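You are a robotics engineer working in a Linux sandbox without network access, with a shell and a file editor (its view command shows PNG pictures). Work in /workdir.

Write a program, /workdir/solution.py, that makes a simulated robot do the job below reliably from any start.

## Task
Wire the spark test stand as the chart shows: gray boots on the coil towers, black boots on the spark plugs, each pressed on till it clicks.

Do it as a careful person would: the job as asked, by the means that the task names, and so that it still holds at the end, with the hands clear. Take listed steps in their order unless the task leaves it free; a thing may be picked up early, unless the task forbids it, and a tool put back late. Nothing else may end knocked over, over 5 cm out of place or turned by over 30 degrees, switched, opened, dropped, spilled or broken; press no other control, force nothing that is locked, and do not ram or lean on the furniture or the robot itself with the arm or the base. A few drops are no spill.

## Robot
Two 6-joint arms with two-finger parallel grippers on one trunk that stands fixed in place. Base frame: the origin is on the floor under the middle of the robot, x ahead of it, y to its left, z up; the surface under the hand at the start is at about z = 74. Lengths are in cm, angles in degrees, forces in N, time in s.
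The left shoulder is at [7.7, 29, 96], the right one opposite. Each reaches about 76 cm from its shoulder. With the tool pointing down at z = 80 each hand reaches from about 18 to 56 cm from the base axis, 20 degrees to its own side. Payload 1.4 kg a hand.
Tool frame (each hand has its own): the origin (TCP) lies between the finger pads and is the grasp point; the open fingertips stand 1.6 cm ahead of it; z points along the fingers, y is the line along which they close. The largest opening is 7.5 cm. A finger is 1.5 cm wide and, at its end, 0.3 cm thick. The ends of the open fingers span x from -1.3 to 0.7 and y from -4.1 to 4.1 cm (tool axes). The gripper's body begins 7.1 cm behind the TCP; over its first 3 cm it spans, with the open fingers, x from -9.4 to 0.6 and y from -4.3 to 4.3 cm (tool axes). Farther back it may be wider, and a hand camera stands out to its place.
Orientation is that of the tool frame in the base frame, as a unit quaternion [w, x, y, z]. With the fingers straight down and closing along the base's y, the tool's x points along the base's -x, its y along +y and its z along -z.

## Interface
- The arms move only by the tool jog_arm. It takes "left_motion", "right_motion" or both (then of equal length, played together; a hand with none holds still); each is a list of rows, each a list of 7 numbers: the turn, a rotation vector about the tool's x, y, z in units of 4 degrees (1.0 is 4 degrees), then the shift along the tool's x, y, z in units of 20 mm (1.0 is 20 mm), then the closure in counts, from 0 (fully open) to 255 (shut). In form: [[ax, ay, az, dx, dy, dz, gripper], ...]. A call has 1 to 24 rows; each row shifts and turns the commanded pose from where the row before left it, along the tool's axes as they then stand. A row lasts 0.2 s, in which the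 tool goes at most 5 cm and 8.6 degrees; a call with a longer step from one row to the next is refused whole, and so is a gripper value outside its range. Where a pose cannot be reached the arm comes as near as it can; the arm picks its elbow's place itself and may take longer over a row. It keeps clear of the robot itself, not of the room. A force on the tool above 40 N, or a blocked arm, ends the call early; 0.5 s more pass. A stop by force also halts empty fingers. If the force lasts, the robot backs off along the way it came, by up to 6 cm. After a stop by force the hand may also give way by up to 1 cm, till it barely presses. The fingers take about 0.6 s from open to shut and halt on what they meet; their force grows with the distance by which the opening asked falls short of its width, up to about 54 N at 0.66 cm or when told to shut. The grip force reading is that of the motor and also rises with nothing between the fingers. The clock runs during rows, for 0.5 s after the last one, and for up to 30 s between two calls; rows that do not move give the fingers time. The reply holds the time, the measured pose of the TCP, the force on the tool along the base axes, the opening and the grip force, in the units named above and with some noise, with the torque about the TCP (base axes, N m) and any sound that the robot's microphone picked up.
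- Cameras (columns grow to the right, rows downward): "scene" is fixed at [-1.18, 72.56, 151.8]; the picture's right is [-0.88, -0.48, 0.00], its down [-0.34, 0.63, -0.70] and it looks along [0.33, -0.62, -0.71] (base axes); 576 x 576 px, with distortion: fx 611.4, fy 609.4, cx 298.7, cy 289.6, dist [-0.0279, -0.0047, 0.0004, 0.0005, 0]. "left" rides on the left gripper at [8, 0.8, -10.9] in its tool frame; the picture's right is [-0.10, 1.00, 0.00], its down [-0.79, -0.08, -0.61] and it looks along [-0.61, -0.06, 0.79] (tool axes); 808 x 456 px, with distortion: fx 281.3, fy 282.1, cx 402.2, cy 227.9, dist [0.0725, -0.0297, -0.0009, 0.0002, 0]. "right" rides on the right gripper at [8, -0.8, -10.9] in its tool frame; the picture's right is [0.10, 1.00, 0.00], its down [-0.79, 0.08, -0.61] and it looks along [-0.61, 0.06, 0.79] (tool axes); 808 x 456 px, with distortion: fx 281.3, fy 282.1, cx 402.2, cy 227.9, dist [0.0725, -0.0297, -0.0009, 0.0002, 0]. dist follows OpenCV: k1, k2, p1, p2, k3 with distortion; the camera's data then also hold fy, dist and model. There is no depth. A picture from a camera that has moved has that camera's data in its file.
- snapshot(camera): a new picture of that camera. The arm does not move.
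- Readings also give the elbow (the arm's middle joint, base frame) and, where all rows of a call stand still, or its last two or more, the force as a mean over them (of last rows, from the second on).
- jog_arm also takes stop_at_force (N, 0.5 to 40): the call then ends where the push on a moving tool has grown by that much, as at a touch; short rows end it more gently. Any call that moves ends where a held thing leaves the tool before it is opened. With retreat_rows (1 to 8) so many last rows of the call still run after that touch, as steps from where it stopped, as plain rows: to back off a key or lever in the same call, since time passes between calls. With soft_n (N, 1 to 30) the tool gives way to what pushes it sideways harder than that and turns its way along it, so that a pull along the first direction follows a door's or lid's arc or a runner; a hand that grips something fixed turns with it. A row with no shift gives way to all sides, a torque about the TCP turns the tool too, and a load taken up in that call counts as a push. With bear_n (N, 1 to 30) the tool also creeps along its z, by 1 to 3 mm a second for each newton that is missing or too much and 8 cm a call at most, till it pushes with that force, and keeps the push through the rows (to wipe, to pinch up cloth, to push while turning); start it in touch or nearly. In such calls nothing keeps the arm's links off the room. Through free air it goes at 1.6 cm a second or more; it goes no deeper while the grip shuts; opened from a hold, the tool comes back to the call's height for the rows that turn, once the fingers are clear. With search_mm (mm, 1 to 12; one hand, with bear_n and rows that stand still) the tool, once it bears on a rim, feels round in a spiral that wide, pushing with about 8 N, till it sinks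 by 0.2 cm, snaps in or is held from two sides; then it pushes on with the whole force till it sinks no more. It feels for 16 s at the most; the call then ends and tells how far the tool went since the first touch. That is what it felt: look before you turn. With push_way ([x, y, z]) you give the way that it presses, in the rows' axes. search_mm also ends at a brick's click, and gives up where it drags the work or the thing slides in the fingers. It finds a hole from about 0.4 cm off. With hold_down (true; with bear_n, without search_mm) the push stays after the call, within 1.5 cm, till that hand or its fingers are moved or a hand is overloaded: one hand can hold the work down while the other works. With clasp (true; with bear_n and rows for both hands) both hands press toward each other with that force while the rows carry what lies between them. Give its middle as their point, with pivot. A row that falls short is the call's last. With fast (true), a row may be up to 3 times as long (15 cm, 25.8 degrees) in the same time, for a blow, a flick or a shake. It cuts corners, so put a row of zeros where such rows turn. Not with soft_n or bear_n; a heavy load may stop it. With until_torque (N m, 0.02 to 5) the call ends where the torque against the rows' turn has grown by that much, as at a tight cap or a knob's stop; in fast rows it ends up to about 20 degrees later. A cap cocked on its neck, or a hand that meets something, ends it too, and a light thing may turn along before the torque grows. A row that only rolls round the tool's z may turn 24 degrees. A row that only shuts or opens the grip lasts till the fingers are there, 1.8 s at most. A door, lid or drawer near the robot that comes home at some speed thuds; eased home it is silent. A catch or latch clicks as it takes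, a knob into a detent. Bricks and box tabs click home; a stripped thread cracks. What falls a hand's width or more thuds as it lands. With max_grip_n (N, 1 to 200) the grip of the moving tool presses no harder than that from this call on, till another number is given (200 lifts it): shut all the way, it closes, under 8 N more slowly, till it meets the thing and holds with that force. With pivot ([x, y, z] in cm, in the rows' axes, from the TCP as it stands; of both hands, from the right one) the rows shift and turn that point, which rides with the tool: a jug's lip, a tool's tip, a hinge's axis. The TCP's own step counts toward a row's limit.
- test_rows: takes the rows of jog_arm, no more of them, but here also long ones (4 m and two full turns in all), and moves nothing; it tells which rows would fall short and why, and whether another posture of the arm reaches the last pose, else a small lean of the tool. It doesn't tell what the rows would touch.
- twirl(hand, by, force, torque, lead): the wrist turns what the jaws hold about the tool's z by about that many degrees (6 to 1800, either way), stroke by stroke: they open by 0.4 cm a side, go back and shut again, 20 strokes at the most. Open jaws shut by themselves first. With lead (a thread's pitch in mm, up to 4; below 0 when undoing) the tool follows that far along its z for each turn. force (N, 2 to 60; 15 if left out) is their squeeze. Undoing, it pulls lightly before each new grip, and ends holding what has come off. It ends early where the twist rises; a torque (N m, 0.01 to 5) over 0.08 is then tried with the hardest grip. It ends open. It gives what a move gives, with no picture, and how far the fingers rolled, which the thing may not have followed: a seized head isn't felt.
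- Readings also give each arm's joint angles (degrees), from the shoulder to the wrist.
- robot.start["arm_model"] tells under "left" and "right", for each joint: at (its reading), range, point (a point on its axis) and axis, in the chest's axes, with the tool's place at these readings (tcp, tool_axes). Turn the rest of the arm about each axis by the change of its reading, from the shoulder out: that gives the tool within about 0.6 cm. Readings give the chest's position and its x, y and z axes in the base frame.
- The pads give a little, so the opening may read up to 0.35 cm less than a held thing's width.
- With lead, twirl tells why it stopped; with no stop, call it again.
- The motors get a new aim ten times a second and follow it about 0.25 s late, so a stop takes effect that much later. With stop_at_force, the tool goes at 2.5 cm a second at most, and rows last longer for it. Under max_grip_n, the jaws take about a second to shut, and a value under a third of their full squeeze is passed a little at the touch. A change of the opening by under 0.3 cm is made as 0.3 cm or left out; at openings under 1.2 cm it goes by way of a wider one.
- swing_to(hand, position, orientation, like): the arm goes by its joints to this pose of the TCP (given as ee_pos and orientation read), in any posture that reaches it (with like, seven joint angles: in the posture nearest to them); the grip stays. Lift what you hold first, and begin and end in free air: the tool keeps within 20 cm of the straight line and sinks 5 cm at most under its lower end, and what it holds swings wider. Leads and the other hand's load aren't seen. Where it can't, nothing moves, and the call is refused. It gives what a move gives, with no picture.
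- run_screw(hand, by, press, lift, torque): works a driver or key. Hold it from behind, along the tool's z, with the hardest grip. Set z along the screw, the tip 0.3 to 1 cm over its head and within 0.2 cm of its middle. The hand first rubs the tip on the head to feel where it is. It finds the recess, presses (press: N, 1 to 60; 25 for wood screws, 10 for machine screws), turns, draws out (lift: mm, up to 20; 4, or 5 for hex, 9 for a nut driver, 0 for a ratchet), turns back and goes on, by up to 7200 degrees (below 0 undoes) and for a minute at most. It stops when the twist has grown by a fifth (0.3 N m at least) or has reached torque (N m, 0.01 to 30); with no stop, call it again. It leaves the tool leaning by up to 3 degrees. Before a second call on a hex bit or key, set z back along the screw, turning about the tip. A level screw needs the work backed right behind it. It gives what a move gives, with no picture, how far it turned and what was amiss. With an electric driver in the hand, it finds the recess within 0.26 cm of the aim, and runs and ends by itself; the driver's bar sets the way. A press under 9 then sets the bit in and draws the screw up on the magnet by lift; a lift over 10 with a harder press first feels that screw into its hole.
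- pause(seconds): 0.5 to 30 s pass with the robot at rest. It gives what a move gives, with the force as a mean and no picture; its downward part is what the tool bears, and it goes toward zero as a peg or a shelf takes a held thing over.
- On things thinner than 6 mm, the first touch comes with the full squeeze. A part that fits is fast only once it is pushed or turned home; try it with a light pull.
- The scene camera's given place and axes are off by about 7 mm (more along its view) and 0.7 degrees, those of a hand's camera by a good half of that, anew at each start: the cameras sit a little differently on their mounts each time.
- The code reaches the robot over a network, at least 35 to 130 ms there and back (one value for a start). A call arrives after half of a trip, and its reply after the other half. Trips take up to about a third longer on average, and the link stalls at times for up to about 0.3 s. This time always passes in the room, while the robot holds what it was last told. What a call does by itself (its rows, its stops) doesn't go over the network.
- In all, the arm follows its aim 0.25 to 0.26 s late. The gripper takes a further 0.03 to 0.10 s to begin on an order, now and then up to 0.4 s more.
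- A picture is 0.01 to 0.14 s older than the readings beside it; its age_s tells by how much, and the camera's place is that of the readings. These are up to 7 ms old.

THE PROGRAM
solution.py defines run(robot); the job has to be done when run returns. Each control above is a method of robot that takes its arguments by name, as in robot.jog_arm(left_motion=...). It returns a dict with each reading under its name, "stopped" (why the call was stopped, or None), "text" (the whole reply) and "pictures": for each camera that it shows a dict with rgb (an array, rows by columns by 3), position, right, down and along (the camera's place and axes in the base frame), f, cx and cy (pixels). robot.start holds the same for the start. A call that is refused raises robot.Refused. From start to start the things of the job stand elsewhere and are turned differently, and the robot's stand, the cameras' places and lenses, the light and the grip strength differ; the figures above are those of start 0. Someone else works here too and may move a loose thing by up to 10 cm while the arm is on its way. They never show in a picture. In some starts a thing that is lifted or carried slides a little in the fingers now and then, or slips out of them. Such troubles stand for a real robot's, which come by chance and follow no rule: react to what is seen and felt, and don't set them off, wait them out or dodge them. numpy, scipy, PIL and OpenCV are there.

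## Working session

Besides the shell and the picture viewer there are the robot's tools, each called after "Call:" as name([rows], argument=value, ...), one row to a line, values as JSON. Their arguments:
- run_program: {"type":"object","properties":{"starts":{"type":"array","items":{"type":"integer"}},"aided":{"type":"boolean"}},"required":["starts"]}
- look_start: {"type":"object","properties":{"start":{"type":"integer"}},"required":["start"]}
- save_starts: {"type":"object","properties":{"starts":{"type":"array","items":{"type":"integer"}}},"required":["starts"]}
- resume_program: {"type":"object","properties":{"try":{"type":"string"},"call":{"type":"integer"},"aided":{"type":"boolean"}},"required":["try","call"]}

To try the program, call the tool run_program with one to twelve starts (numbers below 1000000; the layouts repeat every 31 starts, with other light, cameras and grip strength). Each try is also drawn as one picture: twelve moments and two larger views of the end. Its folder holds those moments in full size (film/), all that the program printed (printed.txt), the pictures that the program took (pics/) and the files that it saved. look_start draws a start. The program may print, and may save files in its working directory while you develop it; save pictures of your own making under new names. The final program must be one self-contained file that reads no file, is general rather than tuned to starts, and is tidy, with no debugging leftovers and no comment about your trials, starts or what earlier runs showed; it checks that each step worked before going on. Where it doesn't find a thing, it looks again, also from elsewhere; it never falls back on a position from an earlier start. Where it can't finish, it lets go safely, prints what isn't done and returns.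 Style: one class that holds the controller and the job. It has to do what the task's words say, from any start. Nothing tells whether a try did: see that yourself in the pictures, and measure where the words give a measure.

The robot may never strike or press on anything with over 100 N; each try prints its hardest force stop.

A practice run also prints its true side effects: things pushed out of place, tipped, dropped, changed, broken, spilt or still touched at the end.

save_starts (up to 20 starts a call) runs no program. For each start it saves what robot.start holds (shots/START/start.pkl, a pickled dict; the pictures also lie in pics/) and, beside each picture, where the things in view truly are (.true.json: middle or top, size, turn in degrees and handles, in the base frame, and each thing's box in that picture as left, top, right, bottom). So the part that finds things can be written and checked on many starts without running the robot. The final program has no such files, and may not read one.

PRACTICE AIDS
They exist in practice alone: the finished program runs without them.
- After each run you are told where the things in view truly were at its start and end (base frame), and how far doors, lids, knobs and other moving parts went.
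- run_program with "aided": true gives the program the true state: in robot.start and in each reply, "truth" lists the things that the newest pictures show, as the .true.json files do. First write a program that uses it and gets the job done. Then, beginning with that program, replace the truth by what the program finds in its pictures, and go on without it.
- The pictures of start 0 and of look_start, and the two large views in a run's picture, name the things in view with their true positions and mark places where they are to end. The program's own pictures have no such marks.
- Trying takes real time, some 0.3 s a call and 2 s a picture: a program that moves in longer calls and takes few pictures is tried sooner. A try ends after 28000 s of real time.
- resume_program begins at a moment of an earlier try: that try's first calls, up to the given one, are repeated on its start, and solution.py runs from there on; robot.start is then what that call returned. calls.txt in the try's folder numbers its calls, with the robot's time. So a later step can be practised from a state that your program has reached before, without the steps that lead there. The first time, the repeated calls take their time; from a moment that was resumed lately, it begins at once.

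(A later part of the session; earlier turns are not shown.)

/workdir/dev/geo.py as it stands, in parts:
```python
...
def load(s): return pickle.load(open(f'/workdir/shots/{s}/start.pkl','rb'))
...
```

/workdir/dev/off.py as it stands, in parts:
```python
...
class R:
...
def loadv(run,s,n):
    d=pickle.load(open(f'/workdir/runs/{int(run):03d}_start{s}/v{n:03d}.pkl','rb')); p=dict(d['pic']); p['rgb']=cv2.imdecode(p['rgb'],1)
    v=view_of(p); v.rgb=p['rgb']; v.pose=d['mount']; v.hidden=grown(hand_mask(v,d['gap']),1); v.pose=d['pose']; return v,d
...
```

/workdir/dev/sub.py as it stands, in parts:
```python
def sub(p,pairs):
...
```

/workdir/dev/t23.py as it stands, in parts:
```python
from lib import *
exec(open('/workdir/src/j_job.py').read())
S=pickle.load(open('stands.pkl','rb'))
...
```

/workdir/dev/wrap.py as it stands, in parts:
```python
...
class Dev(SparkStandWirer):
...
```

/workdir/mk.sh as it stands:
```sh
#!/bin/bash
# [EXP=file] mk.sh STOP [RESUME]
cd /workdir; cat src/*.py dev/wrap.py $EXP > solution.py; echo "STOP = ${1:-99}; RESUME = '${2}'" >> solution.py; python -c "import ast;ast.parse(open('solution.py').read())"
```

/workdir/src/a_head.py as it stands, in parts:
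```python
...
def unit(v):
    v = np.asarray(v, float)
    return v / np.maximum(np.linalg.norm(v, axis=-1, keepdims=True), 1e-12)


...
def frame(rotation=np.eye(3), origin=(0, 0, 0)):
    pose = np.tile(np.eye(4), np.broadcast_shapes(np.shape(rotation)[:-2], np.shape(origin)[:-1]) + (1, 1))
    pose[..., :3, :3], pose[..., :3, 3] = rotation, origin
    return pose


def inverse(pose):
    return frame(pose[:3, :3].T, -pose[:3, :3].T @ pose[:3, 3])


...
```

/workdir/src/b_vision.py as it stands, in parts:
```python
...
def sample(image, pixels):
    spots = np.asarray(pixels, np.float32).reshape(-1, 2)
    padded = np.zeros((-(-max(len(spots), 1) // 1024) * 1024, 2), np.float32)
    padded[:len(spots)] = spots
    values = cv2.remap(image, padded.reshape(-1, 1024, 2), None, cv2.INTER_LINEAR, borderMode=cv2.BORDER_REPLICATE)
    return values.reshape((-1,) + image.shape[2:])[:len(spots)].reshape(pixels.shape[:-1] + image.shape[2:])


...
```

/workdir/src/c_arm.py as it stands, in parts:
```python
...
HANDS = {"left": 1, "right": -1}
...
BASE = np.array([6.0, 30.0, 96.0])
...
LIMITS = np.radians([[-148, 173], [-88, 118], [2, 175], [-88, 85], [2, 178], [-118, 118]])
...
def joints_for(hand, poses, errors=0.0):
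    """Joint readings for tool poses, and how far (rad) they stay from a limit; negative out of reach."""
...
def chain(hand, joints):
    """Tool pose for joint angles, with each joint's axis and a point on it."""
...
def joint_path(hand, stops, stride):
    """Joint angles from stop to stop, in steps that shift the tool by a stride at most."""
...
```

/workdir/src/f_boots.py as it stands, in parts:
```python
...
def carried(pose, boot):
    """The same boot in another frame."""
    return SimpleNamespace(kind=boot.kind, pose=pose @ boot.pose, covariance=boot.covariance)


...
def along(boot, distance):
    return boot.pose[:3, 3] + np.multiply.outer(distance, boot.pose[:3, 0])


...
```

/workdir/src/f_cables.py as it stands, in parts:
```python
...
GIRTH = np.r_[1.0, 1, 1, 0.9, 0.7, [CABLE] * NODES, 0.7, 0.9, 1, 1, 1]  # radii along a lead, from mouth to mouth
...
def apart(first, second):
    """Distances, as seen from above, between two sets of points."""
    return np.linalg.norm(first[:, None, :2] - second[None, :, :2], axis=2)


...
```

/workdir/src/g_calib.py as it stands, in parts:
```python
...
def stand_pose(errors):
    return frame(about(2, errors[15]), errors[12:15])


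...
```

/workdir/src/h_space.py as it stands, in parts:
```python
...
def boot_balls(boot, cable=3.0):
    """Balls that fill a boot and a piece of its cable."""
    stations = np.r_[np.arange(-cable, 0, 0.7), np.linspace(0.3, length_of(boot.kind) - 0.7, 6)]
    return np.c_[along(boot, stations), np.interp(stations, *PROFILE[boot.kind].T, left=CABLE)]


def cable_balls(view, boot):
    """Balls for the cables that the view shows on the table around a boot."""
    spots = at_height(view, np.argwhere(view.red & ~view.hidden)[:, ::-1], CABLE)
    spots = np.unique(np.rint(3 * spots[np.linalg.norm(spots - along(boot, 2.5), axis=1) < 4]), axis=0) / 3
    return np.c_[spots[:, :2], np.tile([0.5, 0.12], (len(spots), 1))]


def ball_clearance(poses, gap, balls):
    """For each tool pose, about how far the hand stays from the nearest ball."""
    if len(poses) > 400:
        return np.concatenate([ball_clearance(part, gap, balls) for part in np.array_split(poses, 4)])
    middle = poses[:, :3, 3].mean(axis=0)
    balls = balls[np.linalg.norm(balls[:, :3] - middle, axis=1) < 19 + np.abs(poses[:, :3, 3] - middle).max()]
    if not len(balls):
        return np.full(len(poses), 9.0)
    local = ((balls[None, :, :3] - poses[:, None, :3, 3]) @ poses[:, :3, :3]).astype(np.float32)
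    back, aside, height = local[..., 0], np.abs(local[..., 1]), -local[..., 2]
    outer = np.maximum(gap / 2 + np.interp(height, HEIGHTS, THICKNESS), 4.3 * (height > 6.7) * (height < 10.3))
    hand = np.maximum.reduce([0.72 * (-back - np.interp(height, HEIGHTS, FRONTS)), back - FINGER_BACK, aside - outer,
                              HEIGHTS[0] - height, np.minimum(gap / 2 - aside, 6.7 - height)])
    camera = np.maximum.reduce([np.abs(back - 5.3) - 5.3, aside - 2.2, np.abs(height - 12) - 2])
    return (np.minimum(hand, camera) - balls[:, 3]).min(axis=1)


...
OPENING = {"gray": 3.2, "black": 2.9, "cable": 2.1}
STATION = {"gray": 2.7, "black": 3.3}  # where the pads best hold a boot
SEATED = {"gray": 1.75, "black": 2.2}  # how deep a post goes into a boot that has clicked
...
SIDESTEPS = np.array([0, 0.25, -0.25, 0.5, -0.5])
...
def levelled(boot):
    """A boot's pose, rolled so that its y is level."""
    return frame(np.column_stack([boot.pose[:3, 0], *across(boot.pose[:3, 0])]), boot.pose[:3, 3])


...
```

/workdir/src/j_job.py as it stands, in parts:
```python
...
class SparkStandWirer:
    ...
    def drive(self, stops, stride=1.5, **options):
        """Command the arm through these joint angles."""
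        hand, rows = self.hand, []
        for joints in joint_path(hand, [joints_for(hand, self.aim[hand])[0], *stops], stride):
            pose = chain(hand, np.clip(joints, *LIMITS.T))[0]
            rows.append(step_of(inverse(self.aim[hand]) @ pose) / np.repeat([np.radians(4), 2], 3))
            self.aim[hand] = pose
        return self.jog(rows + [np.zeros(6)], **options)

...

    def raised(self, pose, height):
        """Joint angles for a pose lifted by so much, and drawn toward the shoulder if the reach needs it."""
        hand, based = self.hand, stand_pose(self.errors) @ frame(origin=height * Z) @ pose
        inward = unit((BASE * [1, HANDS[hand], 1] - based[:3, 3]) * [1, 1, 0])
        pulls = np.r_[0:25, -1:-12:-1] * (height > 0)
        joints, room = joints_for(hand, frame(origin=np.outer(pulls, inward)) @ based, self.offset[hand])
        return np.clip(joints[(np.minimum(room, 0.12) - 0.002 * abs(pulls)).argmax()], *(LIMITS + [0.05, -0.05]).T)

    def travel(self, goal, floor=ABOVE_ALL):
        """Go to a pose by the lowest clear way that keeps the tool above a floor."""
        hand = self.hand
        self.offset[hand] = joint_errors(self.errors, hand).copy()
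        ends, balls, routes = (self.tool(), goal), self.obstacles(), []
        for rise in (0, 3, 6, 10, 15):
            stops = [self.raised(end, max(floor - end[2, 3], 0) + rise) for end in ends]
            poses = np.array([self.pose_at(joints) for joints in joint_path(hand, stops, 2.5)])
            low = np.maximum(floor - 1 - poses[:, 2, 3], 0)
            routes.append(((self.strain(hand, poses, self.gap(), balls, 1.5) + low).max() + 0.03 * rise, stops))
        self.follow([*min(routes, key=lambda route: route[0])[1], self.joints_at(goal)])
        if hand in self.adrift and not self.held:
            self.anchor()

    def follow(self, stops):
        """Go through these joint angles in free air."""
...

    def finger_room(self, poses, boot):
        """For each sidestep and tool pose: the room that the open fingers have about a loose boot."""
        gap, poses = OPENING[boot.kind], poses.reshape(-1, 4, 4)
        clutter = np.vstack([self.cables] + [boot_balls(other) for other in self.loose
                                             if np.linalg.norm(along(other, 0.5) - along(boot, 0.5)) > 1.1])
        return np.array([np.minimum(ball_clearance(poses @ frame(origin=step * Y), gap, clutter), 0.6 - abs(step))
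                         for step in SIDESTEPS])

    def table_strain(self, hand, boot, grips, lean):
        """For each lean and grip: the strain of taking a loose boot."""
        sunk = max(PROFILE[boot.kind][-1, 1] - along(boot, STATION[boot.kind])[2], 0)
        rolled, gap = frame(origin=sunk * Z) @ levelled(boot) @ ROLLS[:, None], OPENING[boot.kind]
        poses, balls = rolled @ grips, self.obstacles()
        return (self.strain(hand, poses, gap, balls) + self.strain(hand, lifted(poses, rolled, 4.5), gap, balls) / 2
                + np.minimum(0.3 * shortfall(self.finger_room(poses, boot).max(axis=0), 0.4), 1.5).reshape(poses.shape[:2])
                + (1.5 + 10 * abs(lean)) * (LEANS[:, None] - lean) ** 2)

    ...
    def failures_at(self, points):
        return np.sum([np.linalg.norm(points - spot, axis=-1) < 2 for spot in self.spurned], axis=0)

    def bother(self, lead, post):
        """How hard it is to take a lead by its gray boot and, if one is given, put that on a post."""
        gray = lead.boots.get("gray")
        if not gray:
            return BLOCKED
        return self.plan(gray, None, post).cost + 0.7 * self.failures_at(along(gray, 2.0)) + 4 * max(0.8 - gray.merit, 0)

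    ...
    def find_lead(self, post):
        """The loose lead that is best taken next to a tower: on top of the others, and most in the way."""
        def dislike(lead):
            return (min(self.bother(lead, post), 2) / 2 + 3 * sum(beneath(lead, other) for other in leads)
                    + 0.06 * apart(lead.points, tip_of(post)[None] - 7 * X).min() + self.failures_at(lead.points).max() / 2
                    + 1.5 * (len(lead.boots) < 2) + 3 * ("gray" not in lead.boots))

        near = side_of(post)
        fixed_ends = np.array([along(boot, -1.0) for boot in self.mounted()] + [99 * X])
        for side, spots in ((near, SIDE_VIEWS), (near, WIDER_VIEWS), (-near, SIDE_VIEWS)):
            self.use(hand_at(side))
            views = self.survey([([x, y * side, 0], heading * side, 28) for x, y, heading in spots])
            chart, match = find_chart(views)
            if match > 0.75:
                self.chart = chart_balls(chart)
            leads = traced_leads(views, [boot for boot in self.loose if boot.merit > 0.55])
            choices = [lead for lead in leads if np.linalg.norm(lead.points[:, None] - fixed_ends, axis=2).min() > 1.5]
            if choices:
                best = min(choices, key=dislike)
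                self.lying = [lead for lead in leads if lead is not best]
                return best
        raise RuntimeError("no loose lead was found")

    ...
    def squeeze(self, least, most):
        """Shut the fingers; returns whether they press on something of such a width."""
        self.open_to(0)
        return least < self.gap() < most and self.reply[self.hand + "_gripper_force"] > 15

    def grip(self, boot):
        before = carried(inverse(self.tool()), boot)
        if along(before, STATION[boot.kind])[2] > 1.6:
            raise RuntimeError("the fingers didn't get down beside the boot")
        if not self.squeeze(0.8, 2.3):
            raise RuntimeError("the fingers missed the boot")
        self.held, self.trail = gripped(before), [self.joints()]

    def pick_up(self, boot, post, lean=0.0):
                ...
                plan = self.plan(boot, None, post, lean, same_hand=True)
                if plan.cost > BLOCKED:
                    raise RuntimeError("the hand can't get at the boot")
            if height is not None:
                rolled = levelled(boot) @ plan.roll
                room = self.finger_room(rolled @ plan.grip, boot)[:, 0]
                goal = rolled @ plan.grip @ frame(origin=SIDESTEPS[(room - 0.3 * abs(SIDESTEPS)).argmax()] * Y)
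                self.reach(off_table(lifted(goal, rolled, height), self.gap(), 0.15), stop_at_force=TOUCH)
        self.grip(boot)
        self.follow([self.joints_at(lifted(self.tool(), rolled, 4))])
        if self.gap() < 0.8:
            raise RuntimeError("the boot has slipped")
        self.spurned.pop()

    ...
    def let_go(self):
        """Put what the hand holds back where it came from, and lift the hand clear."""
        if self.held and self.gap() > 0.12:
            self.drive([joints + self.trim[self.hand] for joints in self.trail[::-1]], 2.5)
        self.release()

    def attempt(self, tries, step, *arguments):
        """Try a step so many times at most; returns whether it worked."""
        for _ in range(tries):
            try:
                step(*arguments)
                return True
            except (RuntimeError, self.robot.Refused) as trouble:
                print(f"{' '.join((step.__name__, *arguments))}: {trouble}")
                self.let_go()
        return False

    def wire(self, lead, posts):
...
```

```bash
cd /workdir; cat src/f_boots.py; cat dev/t56.py; cat dev/t58.py; cat dev/off.py; cat dev/smoke.py
```

```text
# ------------------------------------------------------------------- boots
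# A boot's frame has its origin where the cable enters it, and x toward its mouth.

CABLE = 0.315
PADS = np.array([-0.2, 0, 0.7])  # where the fingers hold a boot, in the tool's frame
PROFILE = {"gray": np.array([(0, 0.41), (1.62, 1.01), (4.2, 1.01)]),
           "black": np.array([(0, 0.41), (1.98, 0.855), (5.17, 0.855)])}
END_PROBES = np.array([  # along the boot, toward the eye, aside; weight: red is due if it is positive, else none is
    (-0.2, 0.35, 0, 3), (-0.7, 0.35, 0, 2), (-1.3, 0.3, 0, 1.5), (-1.9, 0.3, 0, 0.6),
    (0.25, 0.5, 0, -3), (0.7, 0.65, 0, -2), (1.4, 0.9, 0, -1), (2.5, 0.9, 0, -0.7), (3.5, 0.9, 0, -0.5),
    *((s, toward, side * aside, weight) for side in (1, -1) for s, toward, aside, weight in (
        (-0.25, 0.25, 0.2, 1.5), (-1.2, 0.25, 0.2, 1), (0.3, 0.35, 0.35, -2), (0.9, 0.5, 0.55, -1.5),
        (1.6, 0.5, 0.75, -0.8), (-0.3, 0, 0.6, -0.5), (-1.3, 0, 0.6, -0.4)))])

STUB = np.array([(0, -1.5, 1), (-2, -4, 1), (2, -4, 1), (0, -8, 1),  # pixels about a held cable's end; 1: red is due
                 (0, 2.5, 0), (0, 6, 0), (-5, 3, 0), (5, 3, 0), (-9, 0, 0), (9, 0, 0)])


def boot_at(kind, junction, axis, spread):
    """A boot and its uncertainty; spread is of its pitch, yaw (degrees) and place along, aside and up."""
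    scale = np.r_[1e-3, np.radians(spread[:2]), spread[2:]]
    return SimpleNamespace(kind=kind, pose=frame(np.column_stack([axis, *across(axis)]), junction),
                           covariance=np.diag(scale ** 2))


def loosened(boot, degrees, cm):
    extra = np.diag(np.r_[0, np.radians([degrees] * 2), [cm] * 3] ** 2)
    return SimpleNamespace(kind=boot.kind, pose=boot.pose, covariance=boot.covariance + extra)


def on_table(view, boot, doubt):
    """A boot moved along the line of sight till it lies on the table."""
    eye, middle = view.pose[:3, 3], along(boot, 2.5)
    shift = (middle - eye) * (PROFILE[boot.kind][-1, 1] + 0.03 - middle[2]) / (middle - eye)[2]
    return boot_at(boot.kind, boot.pose[:3, 3] + shift, boot.pose[:3, 0], (3, 3, doubt, doubt, 0.09))


def carried(pose, boot):
    """The same boot in another frame."""
    return SimpleNamespace(kind=boot.kind, pose=pose @ boot.pose, covariance=boot.covariance)


def length_of(kind):
    return PROFILE[kind][-1, 0]


def along(boot, distance):
    return boot.pose[:3, 3] + np.multiply.outer(distance, boot.pose[:3, 0])


def boot_hull(boot):
    ring = np.array([(0, np.cos(a), np.sin(a)) for a in np.arange(10) * np.pi / 5])
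    return apply(boot.pose, np.vstack([s * X + r * ring for s, r in PROFILE[boot.kind]]))


def probe_pixels(view, junctions, axes, probes):
    offset = view.pose[:3, 3] - junctions
    toward = unit(offset - axes * (offset * axes).sum(1, keepdims=True))
    return project(view, junctions[:, None] + probes[:, :3] @ np.stack([axes, toward, np.cross(axes, toward)], 1))


def end_score(view, junctions, axes):
    """How well, up to 1, a red cable ends at each junction, coming along its axis."""
    pixels = probe_pixels(view, junctions, axes, END_PROBES)
    weights = END_PROBES[:, 3]
    miss = np.abs(np.clip(2 * sample(view.redness, pixels) - 0.3, 0, 1) - (weights > 0))
    return 1 - np.where(flagged(view.hidden, pixels), 0.5 * (END_PROBES[:, 0] < 1), miss) @ np.abs(weights) / 10


def shade_of(view, boot):
    """The boot's lightness as a share of that of the table about it."""
    body = probe_pixels(view, boot.pose[None, :3, 3], boot.pose[None, :3, 0],
                        np.array([(s, 0.6, y) for s in np.arange(0.7, 3.6, 0.4) for y in (-0.3, 0.3)]))[0]
    around = project(view, along(boot, 2.0) * [1, 1, 0] + np.array(list(itertools.product(*[range(-6, 7, 2)] * 2, [0]))))
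    body, around = (sample(view.light, p[~flagged(view.hidden | view.red, p)]) for p in (body, around))
    return np.median(body) / np.percentile(around, 75) if len(body) > 4 and len(around) > 4 else np.nan


def boot_edges(view, boot):
    """Outline points and tangents of the boot and its cable, a point inside for each, and which are the cable's."""
    stations, radii = np.vstack([(-1.7, CABLE), (0, CABLE), PROFILE[boot.kind]]).T
    first, last = np.array([0, 2, 3]), np.array([1, 3, 4])
    points, tangents = turned_edges(view.pose[:3, 3], along(boot, stations[first]), np.tile(boot.pose[:3, 0], (3, 1)),
                                    stations[last] - stations[first], radii[first], radii[last], along=5, around=16)
    eye = apply(inverse(boot.pose), view.pose[:3, 3])
    taper = (radii[3] - radii[2]) / stations[3]
    near_arc, far_arc = np.array([0, 1, 2, 13, 14, 15]), np.arange(5, 11)
    shown = np.zeros(points.shape[:2], bool)
    shown[:, :10] = True
    shown[1] &= abs(radii[2] + taper * eye[0]) < 0.9 * np.hypot(eye[1], eye[2])
    shown[0, 26 + near_arc] = True
    shown[2, 26 + (near_arc if eye[0] < stations[-1] else far_arc)] = True
    cone = np.nonzero(shown)[0]
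    return points[shown], tangents[shown], along(boot, (stations[first] + stations[last])[cone] / 2), cone == 0


def fit_boot(view, boot):
    """The boot refined on one picture; its merit, about 1 at best, tells how well it shows there."""
    random, prior = np.random.default_rng(0), np.diag(np.r_[np.ones(6), 0.12, 0.12, 0.6, 0.7] ** -2)
    prior[:6, :6] = np.linalg.inv(boot.covariance)  # the other unknowns: the cable's bend, and how blur swells outlines
    mean, spread = np.zeros(6), boot.covariance
    for count in (2500, 600, 400):
        steps = np.vstack([mean, random.multivariate_normal(mean, spread, count)])
        axes = Rotation.from_rotvec(steps[:, :3]).apply(X) @ boot.pose[:3, :3].T
        merit = end_score(view, apply(boot.pose, steps[:, 3:]), axes) - 0.012 * ((steps @ prior[:6, :6]) * steps).sum(1)
        best = steps[np.argsort(-merit)[:20]]
        mean, spread = best[0], 0.5 * np.cov(best.T) + 0.02 * boot.covariance
    found = SimpleNamespace(kind=boot.kind, pose=boot.pose @ nudge(mean), eye=view.pose[:3, 3])
    beside_red = view.hidden | grown(view.red, 2)
    wide = int(np.clip(0.6 * view.focal[0] / np.linalg.norm(found.pose[:3, 3] - view.pose[:3, 3]), 5, 12))
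    for reach in (wide, 4):
        points, tangents, inside, cable = boot_edges(view, found)
        pixels, normals = normals_in(view, points, tangents)
        inward = np.sign(((project(view, inside) - pixels) * normals).sum(1))
        red = edge_peaks(view.tint, pixels, normals, inward, reach, view.hidden, 0.08)
        body = edge_peaks(view.light, pixels, normals, -inward * (boot.kind == "black"), reach, beside_red, 0.012)
        places, strength = (np.where(cable[:, None], a, b) for a, b in zip(red, body))
        jacobian = motion_jacobian(view, found.pose, points, normals)
        bendable = apply(inverse(found.pose), points)[:, :1] < -0.05
        jacobian = np.c_[jacobian, jacobian[:, 1:3] * bendable, inward * cable, inward * ~cable]
        pull, start = np.r_[step_of(inverse(found.pose) @ boot.pose), np.zeros(4)], np.zeros(10)
        if reach > 4:
            start, information, _ = settle(jacobian, places, strength * cable[:, None], (3, 3, 2), prior, pull, start)
            steps = random.multivariate_normal(start, 1.5 * np.linalg.inv(prior + information), 500)
            miss = places - (steps @ jacobian.T)[:, :, None]
            support = (np.sqrt(strength) / (1 + (miss / 1.2) ** 2)).max(axis=2).sum(axis=1)
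            start = steps[(support - 0.3 * (((steps - pull) @ prior) * (steps - pull)).sum(1)).argmax()]
        step, information, weight = settle(jacobian, places, strength, (1.5, 1.2, 1, 0.8, 0.8), prior, pull, start)
        found.pose = found.pose @ nudge(step)
    found.covariance = np.linalg.inv(prior + information)[:6, :6]
    found.end = float(end_score(view, found.pose[None, :3, 3], found.pose[None, :3, 0])[0])
    share = (weight > 0.5)[~cable].sum() / max((~cable & ~flagged(beside_red, pixels)).sum(), 12)
    found.merit = 1.6 * found.end + 0.6 * min(share, 0.9) - 1.1
    return found


def rim_pixels(view, boot, station, radius, squash=1.0):
    """Pixels of the near side of a circle about the boot's axis; the middle one faces the eye."""
    axis, angles = boot.pose[:3, 0], np.linspace(-0.8, 0.8, 9)[:, None]
    aside = unit(np.cross(axis, view.pose[:3, 3] - along(boot, station)))
    return project(view, along(boot, station) + radius * (np.cos(angles) * np.cross(aside, axis) + squash * np.sin(angles) * aside))


def end_pixels(view, boot):
    """Where the cable's end and the mouth's rim show in the picture."""
    return np.array([rim_pixels(view, boot, 0, CABLE)[4], rim_pixels(view, boot, *PROFILE[boot.kind][-1])[4]])


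def find_cable_end(view, near):
    """The pixel where a cable that comes down the picture enters its boot, or None."""
    spots = near + np.array(list(itertools.product(range(-9, 10), range(-40, 31))))
    spots = spots[((sample(view.redness, spots[:, None] + STUB[:, :2]) > 0.5) == STUB[:, 2]).all(axis=1)]
    if not len(spots):
        return None
    apart_from = np.linalg.norm(spots - spots[np.linalg.norm(spots - near, axis=1).argmin()], axis=1)
    end, steps = spots[apart_from < 7].mean(axis=0), np.arange(-10, 10.1, 0.5)
    grid = end + np.stack(np.meshgrid(steps, steps), axis=-1)
    tint = sample(view.tint, grid)
    column = np.average(steps, weights=np.maximum(tint[8:15].mean(axis=0) - 0.3 * tint.max(), 0))
    fall = -np.diff(tint[12:, np.abs(steps - column) < 1.6].mean(axis=1))
    return end + [column, np.average(steps[13:] - 0.25, weights=np.maximum(fall - 0.3 * fall.max(), 0))]


def mouth_evidence(view, boot, squash, shifts):
    """For each shift down the picture, how clearly (0 to 1) the boot's smooth body ends at its mouth there."""
    rim, way = rim_pixels(view, boot, *PROFILE[boot.kind][-1], squash), unit(np.diff(end_pixels(view, boot), axis=0))
    spots = rim[:, None, None] + (shifts[:, None] + np.array([-8, -6, -4, -2, -1, 1, 2]))[..., None] * way
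    level = np.log(sample(view.light, spots) + 20)
    edge = np.abs(level[..., 5:].sum(-1) - level[..., 3:5].sum(-1)) / 2
    return np.tanh(np.maximum(edge - 1.5 * np.abs(np.diff(level[..., :4])).max(-1), 0) / 0.15).mean(axis=0)


def fit_held(view, boot, gap):
    """A boot in the fingers, corrected for how it has slipped; None if it is gone. All is in the tool's frame."""
    expected = end_pixels(view, boot)
    end = find_cable_end(view, expected[0])
    if end is None:  # another cable may cover it
        return boot if sample(view.redness, expected[:1] - [0, 4])[0] > 0.5 else None
    slip, lever = np.linalg.norm(end - expected[0]), along(boot, 0.0) - PADS
    spread = np.diag(np.array([0.025, 0.012, 0.08, 0.04, 0.02]) + slip * np.array([0.012, 0, 0.02, 0, 0.01])) ** 2
    droop = np.array([1, 0, -lever[2], 0, lever[0]])  # a tilt about the cable's end

    def moved(step):
        return carried(frame(origin=PADS) @ nudge(np.r_[0, step]) @ frame(origin=-PADS), boot)

    step, mouth, doubt = np.zeros(5), expected[1], 100.0
    for stage in range(4):
        now = end_pixels(view, moved(step))
        jacobian = np.stack([(end_pixels(view, moved(step + 1e-4 * e)) - now).ravel() / 1e-4 for e in np.eye(5)], axis=1)
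        if stage == 2:
            shifts = np.arange(-2 * slip - 24, 2 * slip + 4, 0.25)
            evidence = mouth_evidence(view, moved(step), min((gap + 0.1) / (2 * PROFILE[boot.kind][-1, 1]), 1), shifts)
            best = (evidence - np.minimum(0.15 * (shifts / (slip + 3)) ** 2, 0.45)).argmax()
            if evidence[best] > 0.3:
                mouth, doubt = now[1] + shifts[best] * unit(now[1] - now[0]), 0.6
                spread += (0.02 * min(shifts[best] + 4, 0)) ** 2 * np.outer(droop, droop)
        weighted = jacobian.T * np.array([0.5, 0.5, 100, doubt]) ** -2
        step = np.linalg.solve(weighted @ jacobian + np.linalg.inv(spread), weighted @ (np.r_[end, mouth] - now.ravel() + jacobian @ step))
    return moved(step)


def shade_fits(view, boot, slack=0.0):
    shade = shade_of(view, boot)
    return shade < 0.55 + slack if boot.kind == "black" else shade > 0.5 - slack


def behind_cable(view, boot):
    """Whether some cable comes between the camera and the boot."""
    return flagged(view.red, project(view, along(boot, np.linspace(0.5, 3.5, 7)))).mean() > 0.3


def post_is_bare(view, boot):
    """Whether a post, dark for a gray boot and light for a black one, shows where this boot should cover it."""
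    probes = np.array([(length_of(boot.kind) - s, 0.45, y) for s in (0.4, 0.6, 0.8) for y in (-0.15, 0, 0.15)])
    pixels = probe_pixels(view, boot.pose[None, :3, 3], boot.pose[None, :3, 0], probes)[0]
    shades = sample(view.light, pixels[~flagged(view.hidden | view.red, pixels)]) / np.percentile(view.light, 85)
    return len(shades) > 3 and (np.median(shades) > 0.45) == (boot.kind == "black")


def is_propped(boot):
    return along(boot, 2.0)[2] > PROFILE[boot.kind][-1, 1] + 0.45 or abs(boot.pose[2, 0]) > 0.2


def loose_boots(view, within, height=1.0):
    """All boots that lie about level at a height and show in the view."""
    spots = at_height(view, np.argwhere(view.red & ~view.hidden)[:, ::-1], height)
    spots = spots[np.linalg.norm(spots - view.pose[:3, 3], axis=1) < within]
    spots = np.unique(np.rint(spots * 4), axis=0) / 4
    if not len(spots):
        return []
    headings = about(2, np.radians(np.arange(0, 360, 12)))[:, :, 0]
    scores = np.array([end_score(view, spots, np.tile(axis, (len(spots), 1))) for axis in headings])
    score, heading = scores.max(axis=0), headings[scores.argmax(axis=0)]
    boots = []
    while score.max() > 0.55:
        k = score.argmax()
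        score[np.linalg.norm(spots - spots[k], axis=1) < 1.0] = 0
        boots += [fit_boot(view, boot_at(kind, spots[k] - (1.0 - PROFILE[kind][-1, 1]) * Z, heading[k],
                                         (5, 10, 0.4, 0.4, 0.2))) for kind in PROFILE]
    return distinct([boot for boot in boots if boot.merit > 0.6 and shade_fits(view, boot)])


def look_alike(view, boot):
    """The one loose boot in the view that lies much like this one, some way off; or None."""
    alike = [other for other in loose_boots(view, 30) if other.kind == boot.kind and other.merit > 0.8
             and other.pose[:3, 0] @ boot.pose[:3, 0] > 0.95 and np.linalg.norm(along(other, 0.0) - along(boot, 0.0)) < 3.5]
    return alike[0] if len(alike) == 1 else None


def distinct(boots):
    """The boots, best first, without second sightings of the same one."""
    kept = []
    for boot in sorted(boots, key=lambda boot: -boot.merit):
        if all(np.linalg.norm(along(boot, 0.7) - along(other, 0.7)) > 1.2 for other in kept):
            kept.append(boot)
    return kept
exec(open('/workdir/dev/off.py').read())
d,L=state(33,442,82)
r=d.robot
q=np.radians([ -23,8,116,58,89,-101.]); T=chain('right',q)[0]
r.r['right_orientation']=np.roll(Rotation.from_matrix(T[:3,:3]).as_quat(),1); r.r['right_ee_pos']=T[:3,3]; r.r['right_finger_gap']=3.2; d.reply=r.r; d.aim['right']=T; d.counts['right']=146
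_d=SparkStandWirer.drive
def drive(s,stops,*a,**k):
    P=joint_path(s.hand,[joints_for(s.hand,s.aim[s.hand])[0],*stops],*a)
    for i,q in enumerate(P):
        T=s.pose_at(q); print(i+1,np.degrees(q).round(),pdesc(T),'room',joints_for(s.hand,chain(s.hand,q)[0])[1].round(2),'clr',ball_clearance(T[None],3.2,s.obstacles()).round(1))
    return _d(s,stops,*a,**k)
SparkStandWirer.drive=drive
d.reply['t']=0
d.approach(L[0].boots['gray'],None,'H')
exec(open('/workdir/dev/off.py').read())
import glob,re
def solid(poses,gap,balls):
    if not len(balls): return np.full(len(poses),9.)
    local = ((balls[None, :, :3] - poses[:, None, :3, 3]) @ poses[:, :3, :3])
    back, aside, height = local[..., 0], np.abs(local[..., 1]), -local[..., 2]
    outer = gap / 2 + np.interp(height, HEIGHTS, THICKNESS)
    hand = np.maximum.reduce([0.72 * (-back - np.interp(height, HEIGHTS, FRONTS)), back - FINGER_BACK, aside - outer, HEIGHTS[0] - height])
    return (hand-balls[:,3]).min(1)
out=[]
for f in sorted(glob.glob('/workdir/runs/0[23][0-9]_*/log.txt')):
    run=int(f.split('/')[3][:3]); s=int(f.split('/')[3].split('start')[1])
    if run<29: continue
    L=open(f).read().split('\n'); look=0
    for i,l in enumerate(L):
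        m=re.match(r'\s+look (\d+)',l)
        if m: look=int(m[1])
        if l.strip().startswith('squeeze gap') and L[i-1].strip().startswith('boot ') and not any('# PINCH look' in x for x in L[i-7:i]):
            z=float(re.search(r'\[(.*?)\]',L[i-1])[1].split()[2]); g=float(l.split()[2])
            if z>2.5: continue
            try: v,d=loadv(run,s,look-2); v2,d2=loadv(run,s,look)
            except FileNotFoundError: continue
            if not d['fits'] or not d2['fits']: continue
            b=d['fits'][-1][2]; b2=d2['fits'][-1][2]; B=cable_balls(v,b)
            B=B[np.linalg.norm(B[:,:2]-along(b,-0.5)[:2],axis=1)>1.3]
            tool=d2['pose']@inverse(d2['mount']); rel=inverse(levelled(b2))@tool; depth=along(carried(inverse(tool),b2),STATION[b.kind])[2]
            T=levelled(b)@rel; T=T@frame(origin=(inverse(T)@np.r_[along(b,2.7),1])[1]*Y)
            room=max(solid((T@frame(origin=st*Y))[None],OPENING[b.kind],B)[0] for st in SIDESTEPS)
            old=max(ball_clearance((T@frame(origin=st*Y))[None],OPENING[b.kind],B)[0] for st in SIDESTEPS)
            out.append((b.kind,round(room,2),round(old,2),g,round(depth,2),f'{run}:{s}:{look-2}'))
for k in ('gray','black'):
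    R=sorted([o for o in out if o[0]==k],key=lambda o:o[1]); print(k,len(R))
    for o in R[:14]: print('  ',o)
    print('  deepest',sorted([(o[4],o[3],o[5]) for o in R])[-10:])
# offline harness: ideal arm
import pickle,sys,os,time
os.makedirs('/tmp/mock',exist_ok=True); os.chdir('/tmp/mock'); open('log.txt','w')
exec(open('/workdir/solution.py').read())
def W(*a): print(*a)
class R:
    class Refused(Exception): pass
    def __init__(s):
        s.start=pickle.load(open('/workdir/shots/0/start.pkl','rb')); s.r=dict(s.start); s.n=0; s.truth=None
    def jog_arm(s,**k):
        for h in HANDS:
            if h+'_motion' in k:
                T=frame(Rotation.from_quat(np.roll(s.r[h+'_orientation'],-1)).as_matrix(),s.r[h+'_ee_pos'])
                for row in k[h+'_motion']:
                    assert np.linalg.norm(row[:3])*4<8.6 and np.linalg.norm(row[3:6])*2<5,row
                    T=T@nudge(np.array(row[:6])*np.repeat([np.radians(4),2],3))
                s.r=dict(s.r); s.r[h+'_orientation']=np.roll(Rotation.from_matrix(T[:3,:3]).as_quat(),1); s.r[h+'_ee_pos']=T[:3,3]; s.r[h+'_finger_gap']=max(7.5*(1-row[6]/255),1.8); s.r['stopped']=None; s.r['text']='t:'
        return s.r
def loadv(run,s,n):
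    d=pickle.load(open(f'/workdir/runs/{int(run):03d}_start{s}/v{n:03d}.pkl','rb')); p=dict(d['pic']); p['rgb']=cv2.imdecode(p['rgb'],1)
    v=view_of(p); v.rgb=p['rgb']; v.pose=d['mount']; v.hidden=grown(hand_mask(v,d['gap']),1); v.pose=d['pose']; return v,d
def state(run,s,n):
    "state at the leads file of look n"
    L=pickle.load(open(f'/workdir/runs/{run:03d}_start{s}/leads{n:03d}.pkl','rb')); V=[loadv(run,s,k) for k in L['shots']]; e=V[-1][1]
    d=Dev(R()); d.errors=e['errors']; d.hand=e['hand']; d.depths=e['depths']; d.loose=L['loose']; d.offset={h:joint_errors(d.errors,h).copy() for h in HANDS}
    d.chart=chart_balls(find_chart([v for v,_ in V])[0]); return d,[l for l in [L['best']]+L['lying'] if l]
exec(open('/workdir/dev/off.py').read())
import builtins
run_,s_,n_=map(int,sys.argv[1:4])
d,L=state(run_,s_,n_); S=pickle.load(open(f'/workdir/runs/{run_:03d}_start{s_}/leads{n_:03d}.pkl','rb')); V=[loadv(run_,s_,k)[0] for k in S['shots']]
LOG=[]
def W(*a):
    t=' '.join(map(str,a))
    if '#' in t or '==' in t: print(t[:170])
d.t0=0; d.reply['t']=0; loose=list(d.loose)
def survey(spots):
    for p,h,k in spots: d.travel(d.viewpoint(p,h,k))
    d.loose=list(loose); d.views=V; return V
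d.survey=survey; d.look=lambda *a,**k: V[0]; d.flush=lambda:None; d.pending={}
def fit_boot(v,b):
    if v is V[0] and FAKE: b=copy(b); b.merit=1; FITS.append((0,b,b)); return b
    return _fit(v,b)
FAKE=True; shade_fits=lambda *a:True; fit_held=lambda v,b,g:b
_j=R.jog_arm
def jog(s,**k):
    r=_j(s,**k); r['left_gripper_force']=r['right_gripper_force']=50
    if getattr(d,'thin',0): r[d.hand+'_finger_gap']=min(r[d.hand+'_finger_gap'],.6) if d.counts[d.hand]==255 else r[d.hand+'_finger_gap']
    if d.quiet: r['text']='t: snap' if d.mouth(d.quiet)[0]>1.7 else 't:'
    return r
R.jog_arm=jog; R.swing_to=lambda s,**k:s.r
_p=Dev.pinch
def pinch(s,l,p):
    global off_cable
    o=off_cable; off_cable=lambda v,p:np.zeros(p.shape[:-1]); s.thin=1
    try: _p(s,l,p)
    finally: off_cable=o; s.thin=0
Dev.pinch=pinch
d.errors[12]=float(sys.argv[4])
post='D' if d.hand=='left' else 'E'
t=time.time(); d.move(post,post); print(time.time()-t)
d.loose=[]; 
def fb(lead): return boot_at('black',np.array([-5.0,8.6*side_of(post),.86]),X,np.ones(5))
d.find_black=fb; d.move(post,'3' if post=='D' else '4'); d.move(post,'6' if post=='D' else '5'); print(d.places,d.depths)
d.forget('6' if post=='D' else '5'); d.take_off(post)
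d.tow(L[-1],d.plan_pinch(L[-1]),0); d.tow(L[-1],d.plan_pinch(L[-1]),1); d.pick_up(L[0].boots['gray'],None,-.35); d.lay_down(1,1.3); d.let_go(); d.inspect(); d.park(); print(d.undone())
```

```bash
cd /workdir; cat dev/sub.py; cat > dev/e34.py <<'EOF'
from sub import sub
sub('/workdir/src/j_job.py', [
('''        for joints in joint_path(hand, [joints_for(hand, self.aim[hand])[0], *stops], stride):
            pose = chain(hand, np.clip(joints, *LIMITS.T))[0]
''', '''        for joints in joint_path(hand, [joints_for(hand, self.aim[hand])[0], *np.clip(stops, *LIMITS.T)], stride):
            pose = chain(hand, joints)[0]
'''),
(('    def raised(self, pose, height):', '    def travel(self'), '''    def raised(self, pose, height):
        """Joint angles for a pose lifted by so much; if the reach needs it, drawn toward the shoulder or tipped ahead."""
        hand, based = self.hand, stand_pose(self.errors) @ frame(origin=height * Z) @ pose
        inward = unit((BASE * [1, HANDS[hand], 1] - based[:3, 3]) * [1, 1, 0])
        pull, tilt = np.array(list(itertools.product(range(-11, 25), range(0, 1 if self.held else 25, 8)))).T * (height > 0)
        axes = Rotation.from_rotvec(np.outer(np.radians(tilt), np.cross(Z, inward))).as_matrix() @ based[:3, :3]
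        joints, room = joints_for(hand, frame(axes, based[:3, 3] + np.outer(pull, inward)), self.offset[hand])
        best = (np.minimum(room, 0.12) - 0.002 * abs(pull) - 0.0004 * tilt).argmax()
        return np.clip(joints[best], *(LIMITS + [0.05, -0.05]).T)

'''),
('''                print(f"{' '.join((step.__name__, *arguments))}: {trouble}")
                self.let_go()
''', '''                print(f"{' '.join((step.__name__, *arguments))}: {trouble}")
                with suppress(self.robot.Refused):
                    self.let_go()
'''),
(('    def finger_room(self', '    def table_strain('), '''    def finger_room(self, poses, boot):
        """For each sidestep and tool pose: the room that the fingers have to shut on a loose boot and nothing else."""
        gap, poses = OPENING[boot.kind], poses.reshape(-1, 4, 4)
        clutter = np.vstack([self.cables[apart(self.cables, along(boot, [-0.5]))[:, 0] > 1.3]]
                            + [boot_balls(other) for other in self.loose
                               if np.linalg.norm(along(other, 0.5) - along(boot, 0.5)) > 1.1])
        return np.array([np.minimum(ball_clearance(poses @ frame(origin=step * Y), gap, clutter, True), 0.6 - abs(step))
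                         for step in SIDESTEPS])

'''),
('''            if choices:
                best = min(choices, key=dislike)
''', '''            if choices:
                self.cables = np.vstack([np.c_[lead.points, GIRTH][5:-5] for lead in leads])
                best = min(choices, key=dislike)
'''),
('+ 0.7 * self.failures_at(along(gray, 2.0))', '+ self.failures_at(along(gray, 2.0))'),
('''    def grip(self, boot):
''', '''    def grip(self, boot, widths=(0.8, 2.3)):
'''),
('''        if not self.squeeze(0.8, 2.3):
            raise RuntimeError("the fingers missed the boot")
''', '''        if not self.squeeze(*widths):
            raise RuntimeError("the fingers didn't shut on the boot alone")
'''),
('''        self.grip(boot)
        self.follow(''', '''        self.grip(boot, SQUEEZED[boot.kind])
        self.follow('''),
])
sub('/workdir/src/h_space.py', [
('''def ball_clearance(poses, gap, balls):
    """For each tool pose, about how far the hand stays from the nearest ball."""
    if len(poses) > 400:
        return np.concatenate([ball_clearance(part, gap, balls) for part in np.array_split(poses, 4)])
''', '''def ball_clearance(poses, gap, balls, shutting=False):
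    """For each tool pose, about how far the hand stays from the nearest ball, as it is or while it shuts."""
    if len(poses) > 400:
        return np.concatenate([ball_clearance(part, gap, balls, shutting) for part in np.array_split(poses, 4)])
'''),
('HEIGHTS[0] - height, np.minimum(gap / 2 - aside, 6.7 - height)])', 'HEIGHTS[0] - height, np.minimum(gap / 2 - aside, 6.7 - height) - 9 * shutting])'),
('''STATION = {''', '''SQUEEZED = {"gray": (1.0, 1.5), "black": (1.35, 2.0)}  # the openings that a loose boot gives under the full grip
STATION = {'''),
])
sub('/workdir/src/f_boots.py', [
('''        return boot if sample(view.redness, expected[:1] - [0, 4])[0] > 0.5 else None
''', '''        around = expected[0] + np.array(list(itertools.product(range(-16, 17, 4), range(-20, 5, 4))))
        return boot if sample(view.redness, around).max() > 0.5 else None
'''),
])
EOF
cd dev; python e34.py; cd ..; ./mk.sh 99; python dev/t56.py 2>&1 | tail -30
```

```text
def sub(p,pairs):
    s=open(p).read()
    for a,b in pairs:
        if isinstance(a,tuple):
            i=s.index(a[0]); j=s.index(a[1],i); s=s[:i]+b+s[j:]
        else:
            assert s.count(a)==1,(a,s.count(a)); s=s.replace(a,b)
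    open(p,'w').write(s)
    plan g[ 16.52 -14.24   0.97] yaw95 up-1 m1.04 -> right cost 0.44 grip [ 1.92 -0.11  0.89] y-0 l7 p17 cpu 0.2
1 [ -23.    8.  116.   58.   89. -101.] [ -4.88 -39.5   15.36] y75 l1 p0 room 0.3 clr [9.]
2 [ -20.   12.  110.   60.   87. -100.] [ -1.92 -38.44  15.78] y77 l0 p2 room 0.32 clr [9.]
3 [-17.  16. 104.  61.  86. -98.] [  0.94 -37.07  16.08] y79 l-0 p3 room 0.34 clr [9.]
4 [-14.  20.  98.  63.  84. -97.] [  3.66 -35.43  16.29] y80 l-1 p5 room 0.36 clr [9.]
5 [-11.  24.  92.  65.  83. -96.] [  6.22 -33.51  16.39] y82 l-1 p6 room 0.35 clr [11.1]
6 [ -8.  28.  86.  67.  81. -95.] [  8.59 -31.34  16.39] y84 l-1 p8 room 0.32 clr [9.]
7 [ -5.  32.  80.  68.  80. -93.] [ 10.73 -28.93  16.29] y86 l-1 p9 room 0.29 clr [7.]
8 [ -2.  36.  74.  70.  78. -92.] [ 12.62 -26.31  16.1 ] y87 l-1 p11 room 0.26 clr [5.2]
9 [  1.  40.  68.  72.  77. -91.] [ 14.24 -23.51  15.82] y89 l-1 p12 room 0.23 clr [3.9]
10 [  4.  44.  62.  73.  75. -89.] [ 15.56 -20.54  15.46] y91 l-1 p14 room 0.2 clr [3.]
11 [  8.  48.  56.  75.  74. -88.] [ 16.56 -17.45  15.02] y93 l-1 p16 room 0.17 clr [2.2]
12 [ 11.  52.  50.  77.  72. -87.] [ 17.24 -14.27  14.5 ] y95 l-1 p17 room 0.14 clr [2.6]
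13 [ 11.  57.  46.  78.  72. -87.] [ 17.42 -14.23  11.99] y95 l2 p17 room 0.12 clr [2.6]
14 [ 11.  62.  43.  79.  72. -87.] [ 17.42 -14.23   9.43] y95 l4 p16 room 0.1 clr [2.6]
15 [ 11.  67.  39.  80.  73. -87.] [ 17.24 -14.27   6.83] y95 l7 p16 room 0.08 clr [1.9]
    travel c0 t0 r [ 17.24 -14.27   6.83] y95 l7 p16 err [0. 0. 0.] q [ 11.  67.  39.  80.  73. -87.]
```

```bash
cd /workdir; cat > dev/t59.py <<'EOF'
exec(open('/workdir/dev/off.py').read())
import glob,re
W=lambda *a:None
d=Dev(R()); out=[]
for f in sorted(glob.glob('/workdir/runs/0[23][0-9]_*/log.txt')):
    run=int(f.split('/')[3][:3]); s=int(f.split('/')[3].split('start')[1])
    if run<29: continue
    L=open(f).read().split('\n'); look=0; lead=None
    for i,l in enumerate(L):
        m=re.match(r'\s+look (\d+)',l)
        if m: look=int(m[1])
        m=re.match(r'\s+# LEAD look (\d+)',l)
        if m: lead=int(m[1])
        if l.strip().startswith('squeeze gap') and L[i-1].strip().startswith('boot g') and lead==look-3:
            g=float(l.split()[2])
            try: S=pickle.load(open(f.replace('log.txt',f'leads{lead:03d}.pkl'),'rb')); v,e=loadv(run,s,look-2); v2,e2=loadv(run,s,look)
            except FileNotFoundError: continue
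            if not e['fits'] or not e2['fits']: continue
            b0=S['best'].boots['gray']; b=e['fits'][-1][2]; b2=e2['fits'][-1][2]
            tool=e2['pose']@inverse(e2['mount']); rel=inverse(levelled(b2))@tool
            def room(b):
                T=levelled(b)@rel; T=T@frame(origin=(inverse(T)@np.r_[along(b,2.7),1])[1]*Y); return d.finger_room(T,b).max()
            d.loose=S['loose']; d.cables=np.vstack([np.c_[x.points,GIRTH][5:-5] for x in [S['best']]+S['lying']]); far=room(b0)
            d.cables=np.zeros((0,4)); boots=room(b0)
            d.loose=[carried(frame(origin=along(b,1.5)-along(b0,1.5)),o) for o in d.loose]; d.cables=cable_balls(v,b); near=room(b)
            out.append((round(near,2),round(far,2),round(boots,2),g,f'{run}:{s}:{look-2}'))
print(len(out))
for o in sorted(out)[:30]: print(o)
print()
for o in sorted(out,key=lambda o:o[1])[:20]: print(o)
EOF
python dev/t59.py
```

```text
300
(-1.32, -1.29, -1.29, 1.57, '33:437:93')
(-1.21, -1.21, -1.21, 0.78, '33:456:46')
(-0.39, -0.4, -0.4, 1.26, '31:326:16')
(-0.3, -0.28, -0.28, 1.25, '33:438:175')
(-0.26, -0.27, -0.27, 1.28, '31:328:72')
(-0.25, -0.14, 0.6, 1.23, '29:90:35')
(-0.24, -0.26, -0.26, 1.22, '33:449:51')
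(-0.23, -0.23, -0.23, 1.99, '33:456:53')
(-0.19, -0.19, -0.19, 1.19, '31:337:78')
(-0.18, -0.23, -0.23, 1.21, '29:105:260')
(-0.18, -0.14, -0.14, 1.25, '29:83:147')
(-0.17, -0.14, -0.14, 1.26, '33:436:76')
(-0.16, -0.16, -0.16, 0.93, '29:177:27')
(-0.13, -0.12, -0.12, 1.24, '31:328:127')
(-0.12, -0.32, 0.6, 2.14, '33:453:145')
(-0.11, 0.6, 0.6, 1.22, '33:453:175')
(-0.1, -0.15, -0.15, 1.2, '33:461:103')
(-0.1, -0.1, -0.1, 1.24, '33:464:151')
(-0.03, -0.04, -0.04, 1.24, '29:46:32')
(0.02, 0.24, 0.6, 1.26, '33:451:68')
(0.03, 0.13, 0.35, 1.22, '31:317:70')
(0.04, 0.04, 0.04, 1.25, '33:456:84')
(0.04, 0.05, 0.05, 1.22, '33:438:104')
(0.07, 0.05, 0.05, 1.25, '33:442:27')
(0.07, 0.19, 0.6, 1.18, '31:319:151')
(0.08, 0.1, 0.1, 1.2, '29:44:100')
(0.08, 0.1, 0.1, 2.01, '29:177:34')
(0.08, 0.15, 0.25, 1.24, '29:41:164')
(0.1, 0.09, 0.09, 1.22, '31:310:27')
(0.1, 0.09, 0.6, 1.25, '33:438:81')

(-1.32, -1.29, -1.29, 1.57, '33:437:93')
(-1.21, -1.21, -1.21, 0.78, '33:456:46')
(0.35, -0.84, 0.6, 1.23, '31:326:158')
(-0.39, -0.4, -0.4, 1.26, '31:326:16')
(-0.12, -0.32, 0.6, 2.14, '33:453:145')
(-0.3, -0.28, -0.28, 1.25, '33:438:175')
(-0.26, -0.27, -0.27, 1.28, '31:328:72')
(-0.24, -0.26, -0.26, 1.22, '33:449:51')
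(-0.18, -0.23, -0.23, 1.21, '29:105:260')
(-0.23, -0.23, -0.23, 1.99, '33:456:53')
(-0.19, -0.19, -0.19, 1.19, '31:337:78')
(-0.16, -0.16, -0.16, 0.93, '29:177:27')
(-0.1, -0.15, -0.15, 1.2, '33:461:103')
(-0.18, -0.14, -0.14, 1.25, '29:83:147')
(-0.25, -0.14, 0.6, 1.23, '29:90:35')
(-0.17, -0.14, -0.14, 1.26, '33:436:76')
(-0.13, -0.12, -0.12, 1.24, '31:328:127')
(-0.1, -0.1, -0.1, 1.24, '33:464:151')
(-0.03, -0.04, -0.04, 1.24, '29:46:32')
(0.04, 0.04, 0.04, 1.25, '33:456:84')
```

```bash
cd /workdir; sed -i 's/np.minimum(0.3 \* shortfall(self.finger_room/np.minimum(0.6 * shortfall(self.finger_room/' src/j_job.py; ./mk.sh 99; for s in 459 456 437 436 461; do echo "--- $s"; grep -n "NOTE\|!!" runs/033_start$s/log.txt | grep -v "snap" | cut -c1-260; done
```

```text
--- 459
791:      !! call 634 stopped in row 2 (left hand): the force on the tool passed its limit at 40 N (the readings are from after the stop); the commanded pose is now the measured one ['stopped in row 2 (left hand): the force on the tool passed its limit at 40 N
823:      !! call 665 stopped in row 3 (left hand): the force on the tool passed its limit at 40 N (the readings are from after the stop); the commanded pose is now the measured one ['stopped in row 3 (left hand): the force on the tool passed its limit at 40 N
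861:      !! swing 701
904:      !! call 730 stopped in row 6 (left hand): the held thing left the tool; the commanded pose is now the measured one ['heard: thud', 'stopped in row 6 (left hand): the held thing left the tool; the commanded pose is now the measured one']
906:    # NOTE c730 look 138 the arm was stopped on its way
910:      !! swing 735
--- 456
253:    # NOTE c203 look 48 the fingers missed the boot
287:    # NOTE c228 look 56 the boot has turned in the fingers
484:      !! call 400 stopped in row 3 (right hand): the force on the tool passed its limit at 40 N (the readings are from after the stop); the commanded pose is now the measured one ['stopped in row 3 (right hand): the force on the tool passed its limit at 40
523:      !! swing 438
618:      !! call 517 None ["left hand out of reach, approached as far as the arm can: row 9 (row 9: the arm would meet the robot's body; short by 3.2 cm and 0.0 degrees)"]
620:    # NOTE c517 look 121 the arm was stopped on its way
621:      !! call 518 None ["left hand out of reach, approached as far as the arm can: row 1 (row 1: the arm would meet the robot's body; short by 2.1 cm and 0.0 degrees)"]
622:      !! call 520 None ["left hand out of reach, approached as far as the arm can: row 2 (row 2: the arm would meet the robot's body; short by 0.5 cm and 0.0 degrees)"]
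624:      !! call 521 None ["left hand out of reach, approached as far as the arm can: row 1 (row 1: the arm would meet the robot's body; short by 1.1 cm and 0.0 degrees)"]
627:      !! call 522 None ['left hand out of reach, approached as far as the arm can: row 6 (row 6: the arm would meet the other arm; short by 0.5 cm and 0.0 degrees)']
628:    # NOTE c522 look 121 the arm was stopped on its way
629:      !! call 523 None ['left hand out of reach, approached as far as the arm can: row 1 (row 1: the arm would meet the other arm; short by 1.2 cm and 0.0 degrees)']
633:      !! swing 527
1232:    # NOTE c1027 look 226 no loose lead was found
1267:    # NOTE c1061 look 239 no loose lead was found
1302:    # NOTE c1094 look 252 no loose lead was found
--- 437
239:      !! call 177 stopped in row 2 (right hand): the force on the tool changed by as much as was asked; the commanded pose now lies on the row's line, as far along as the tool got ["stopped in row 2 (right hand): the force on the tool changed by as much as
244:      !! swing 186
472:    # NOTE c361 look 80 the boot has come off 5
491:    # NOTE c376 look 86 the black boot wasn't found
513:      !! call 395 None ['heard: pop']
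555:    # NOTE c427 look 96 the boot has turned in the fingers
637:      !! call 485 stopped in row 2 (right hand): the force on the tool changed by as much as was asked; the commanded pose now lies on the row's line, as far along as the tool got ["stopped in row 2 (right hand): the force on the tool changed by as much as
642:      !! swing 494
866:    # NOTE c670 look 151 the boot isn't where it was seen
1190:      !! call 940 stopped in row 2 (left hand): the force on the tool changed by as much as was asked; the commanded pose now lies on the row's line, as far along as the tool got ["stopped in row 2 (left hand): the force on the tool changed by as much as 
1196:      !! swing 950
1448:      !! call 1155 stopped in row 2 (left hand): the force on the tool changed by as much as was asked; the commanded pose now lies on the row's line, as far along as the tool got ["stopped in row 2 (left hand): the force on the tool changed by as much as
1454:      !! swing 1165
--- 436
282:    # NOTE c226 look 53 the fingers missed the cable
--- 461
502:    # NOTE c414 look 93 the fingers missed the cable
812:      !! call 673 stopped in row 2 (right hand): the force on the tool changed by as much as was asked; the commanded pose now lies on the row's line, as far along as the tool got ["stopped in row 2 (right hand): the force on the tool changed by as much as
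817:      !! swing 682
```

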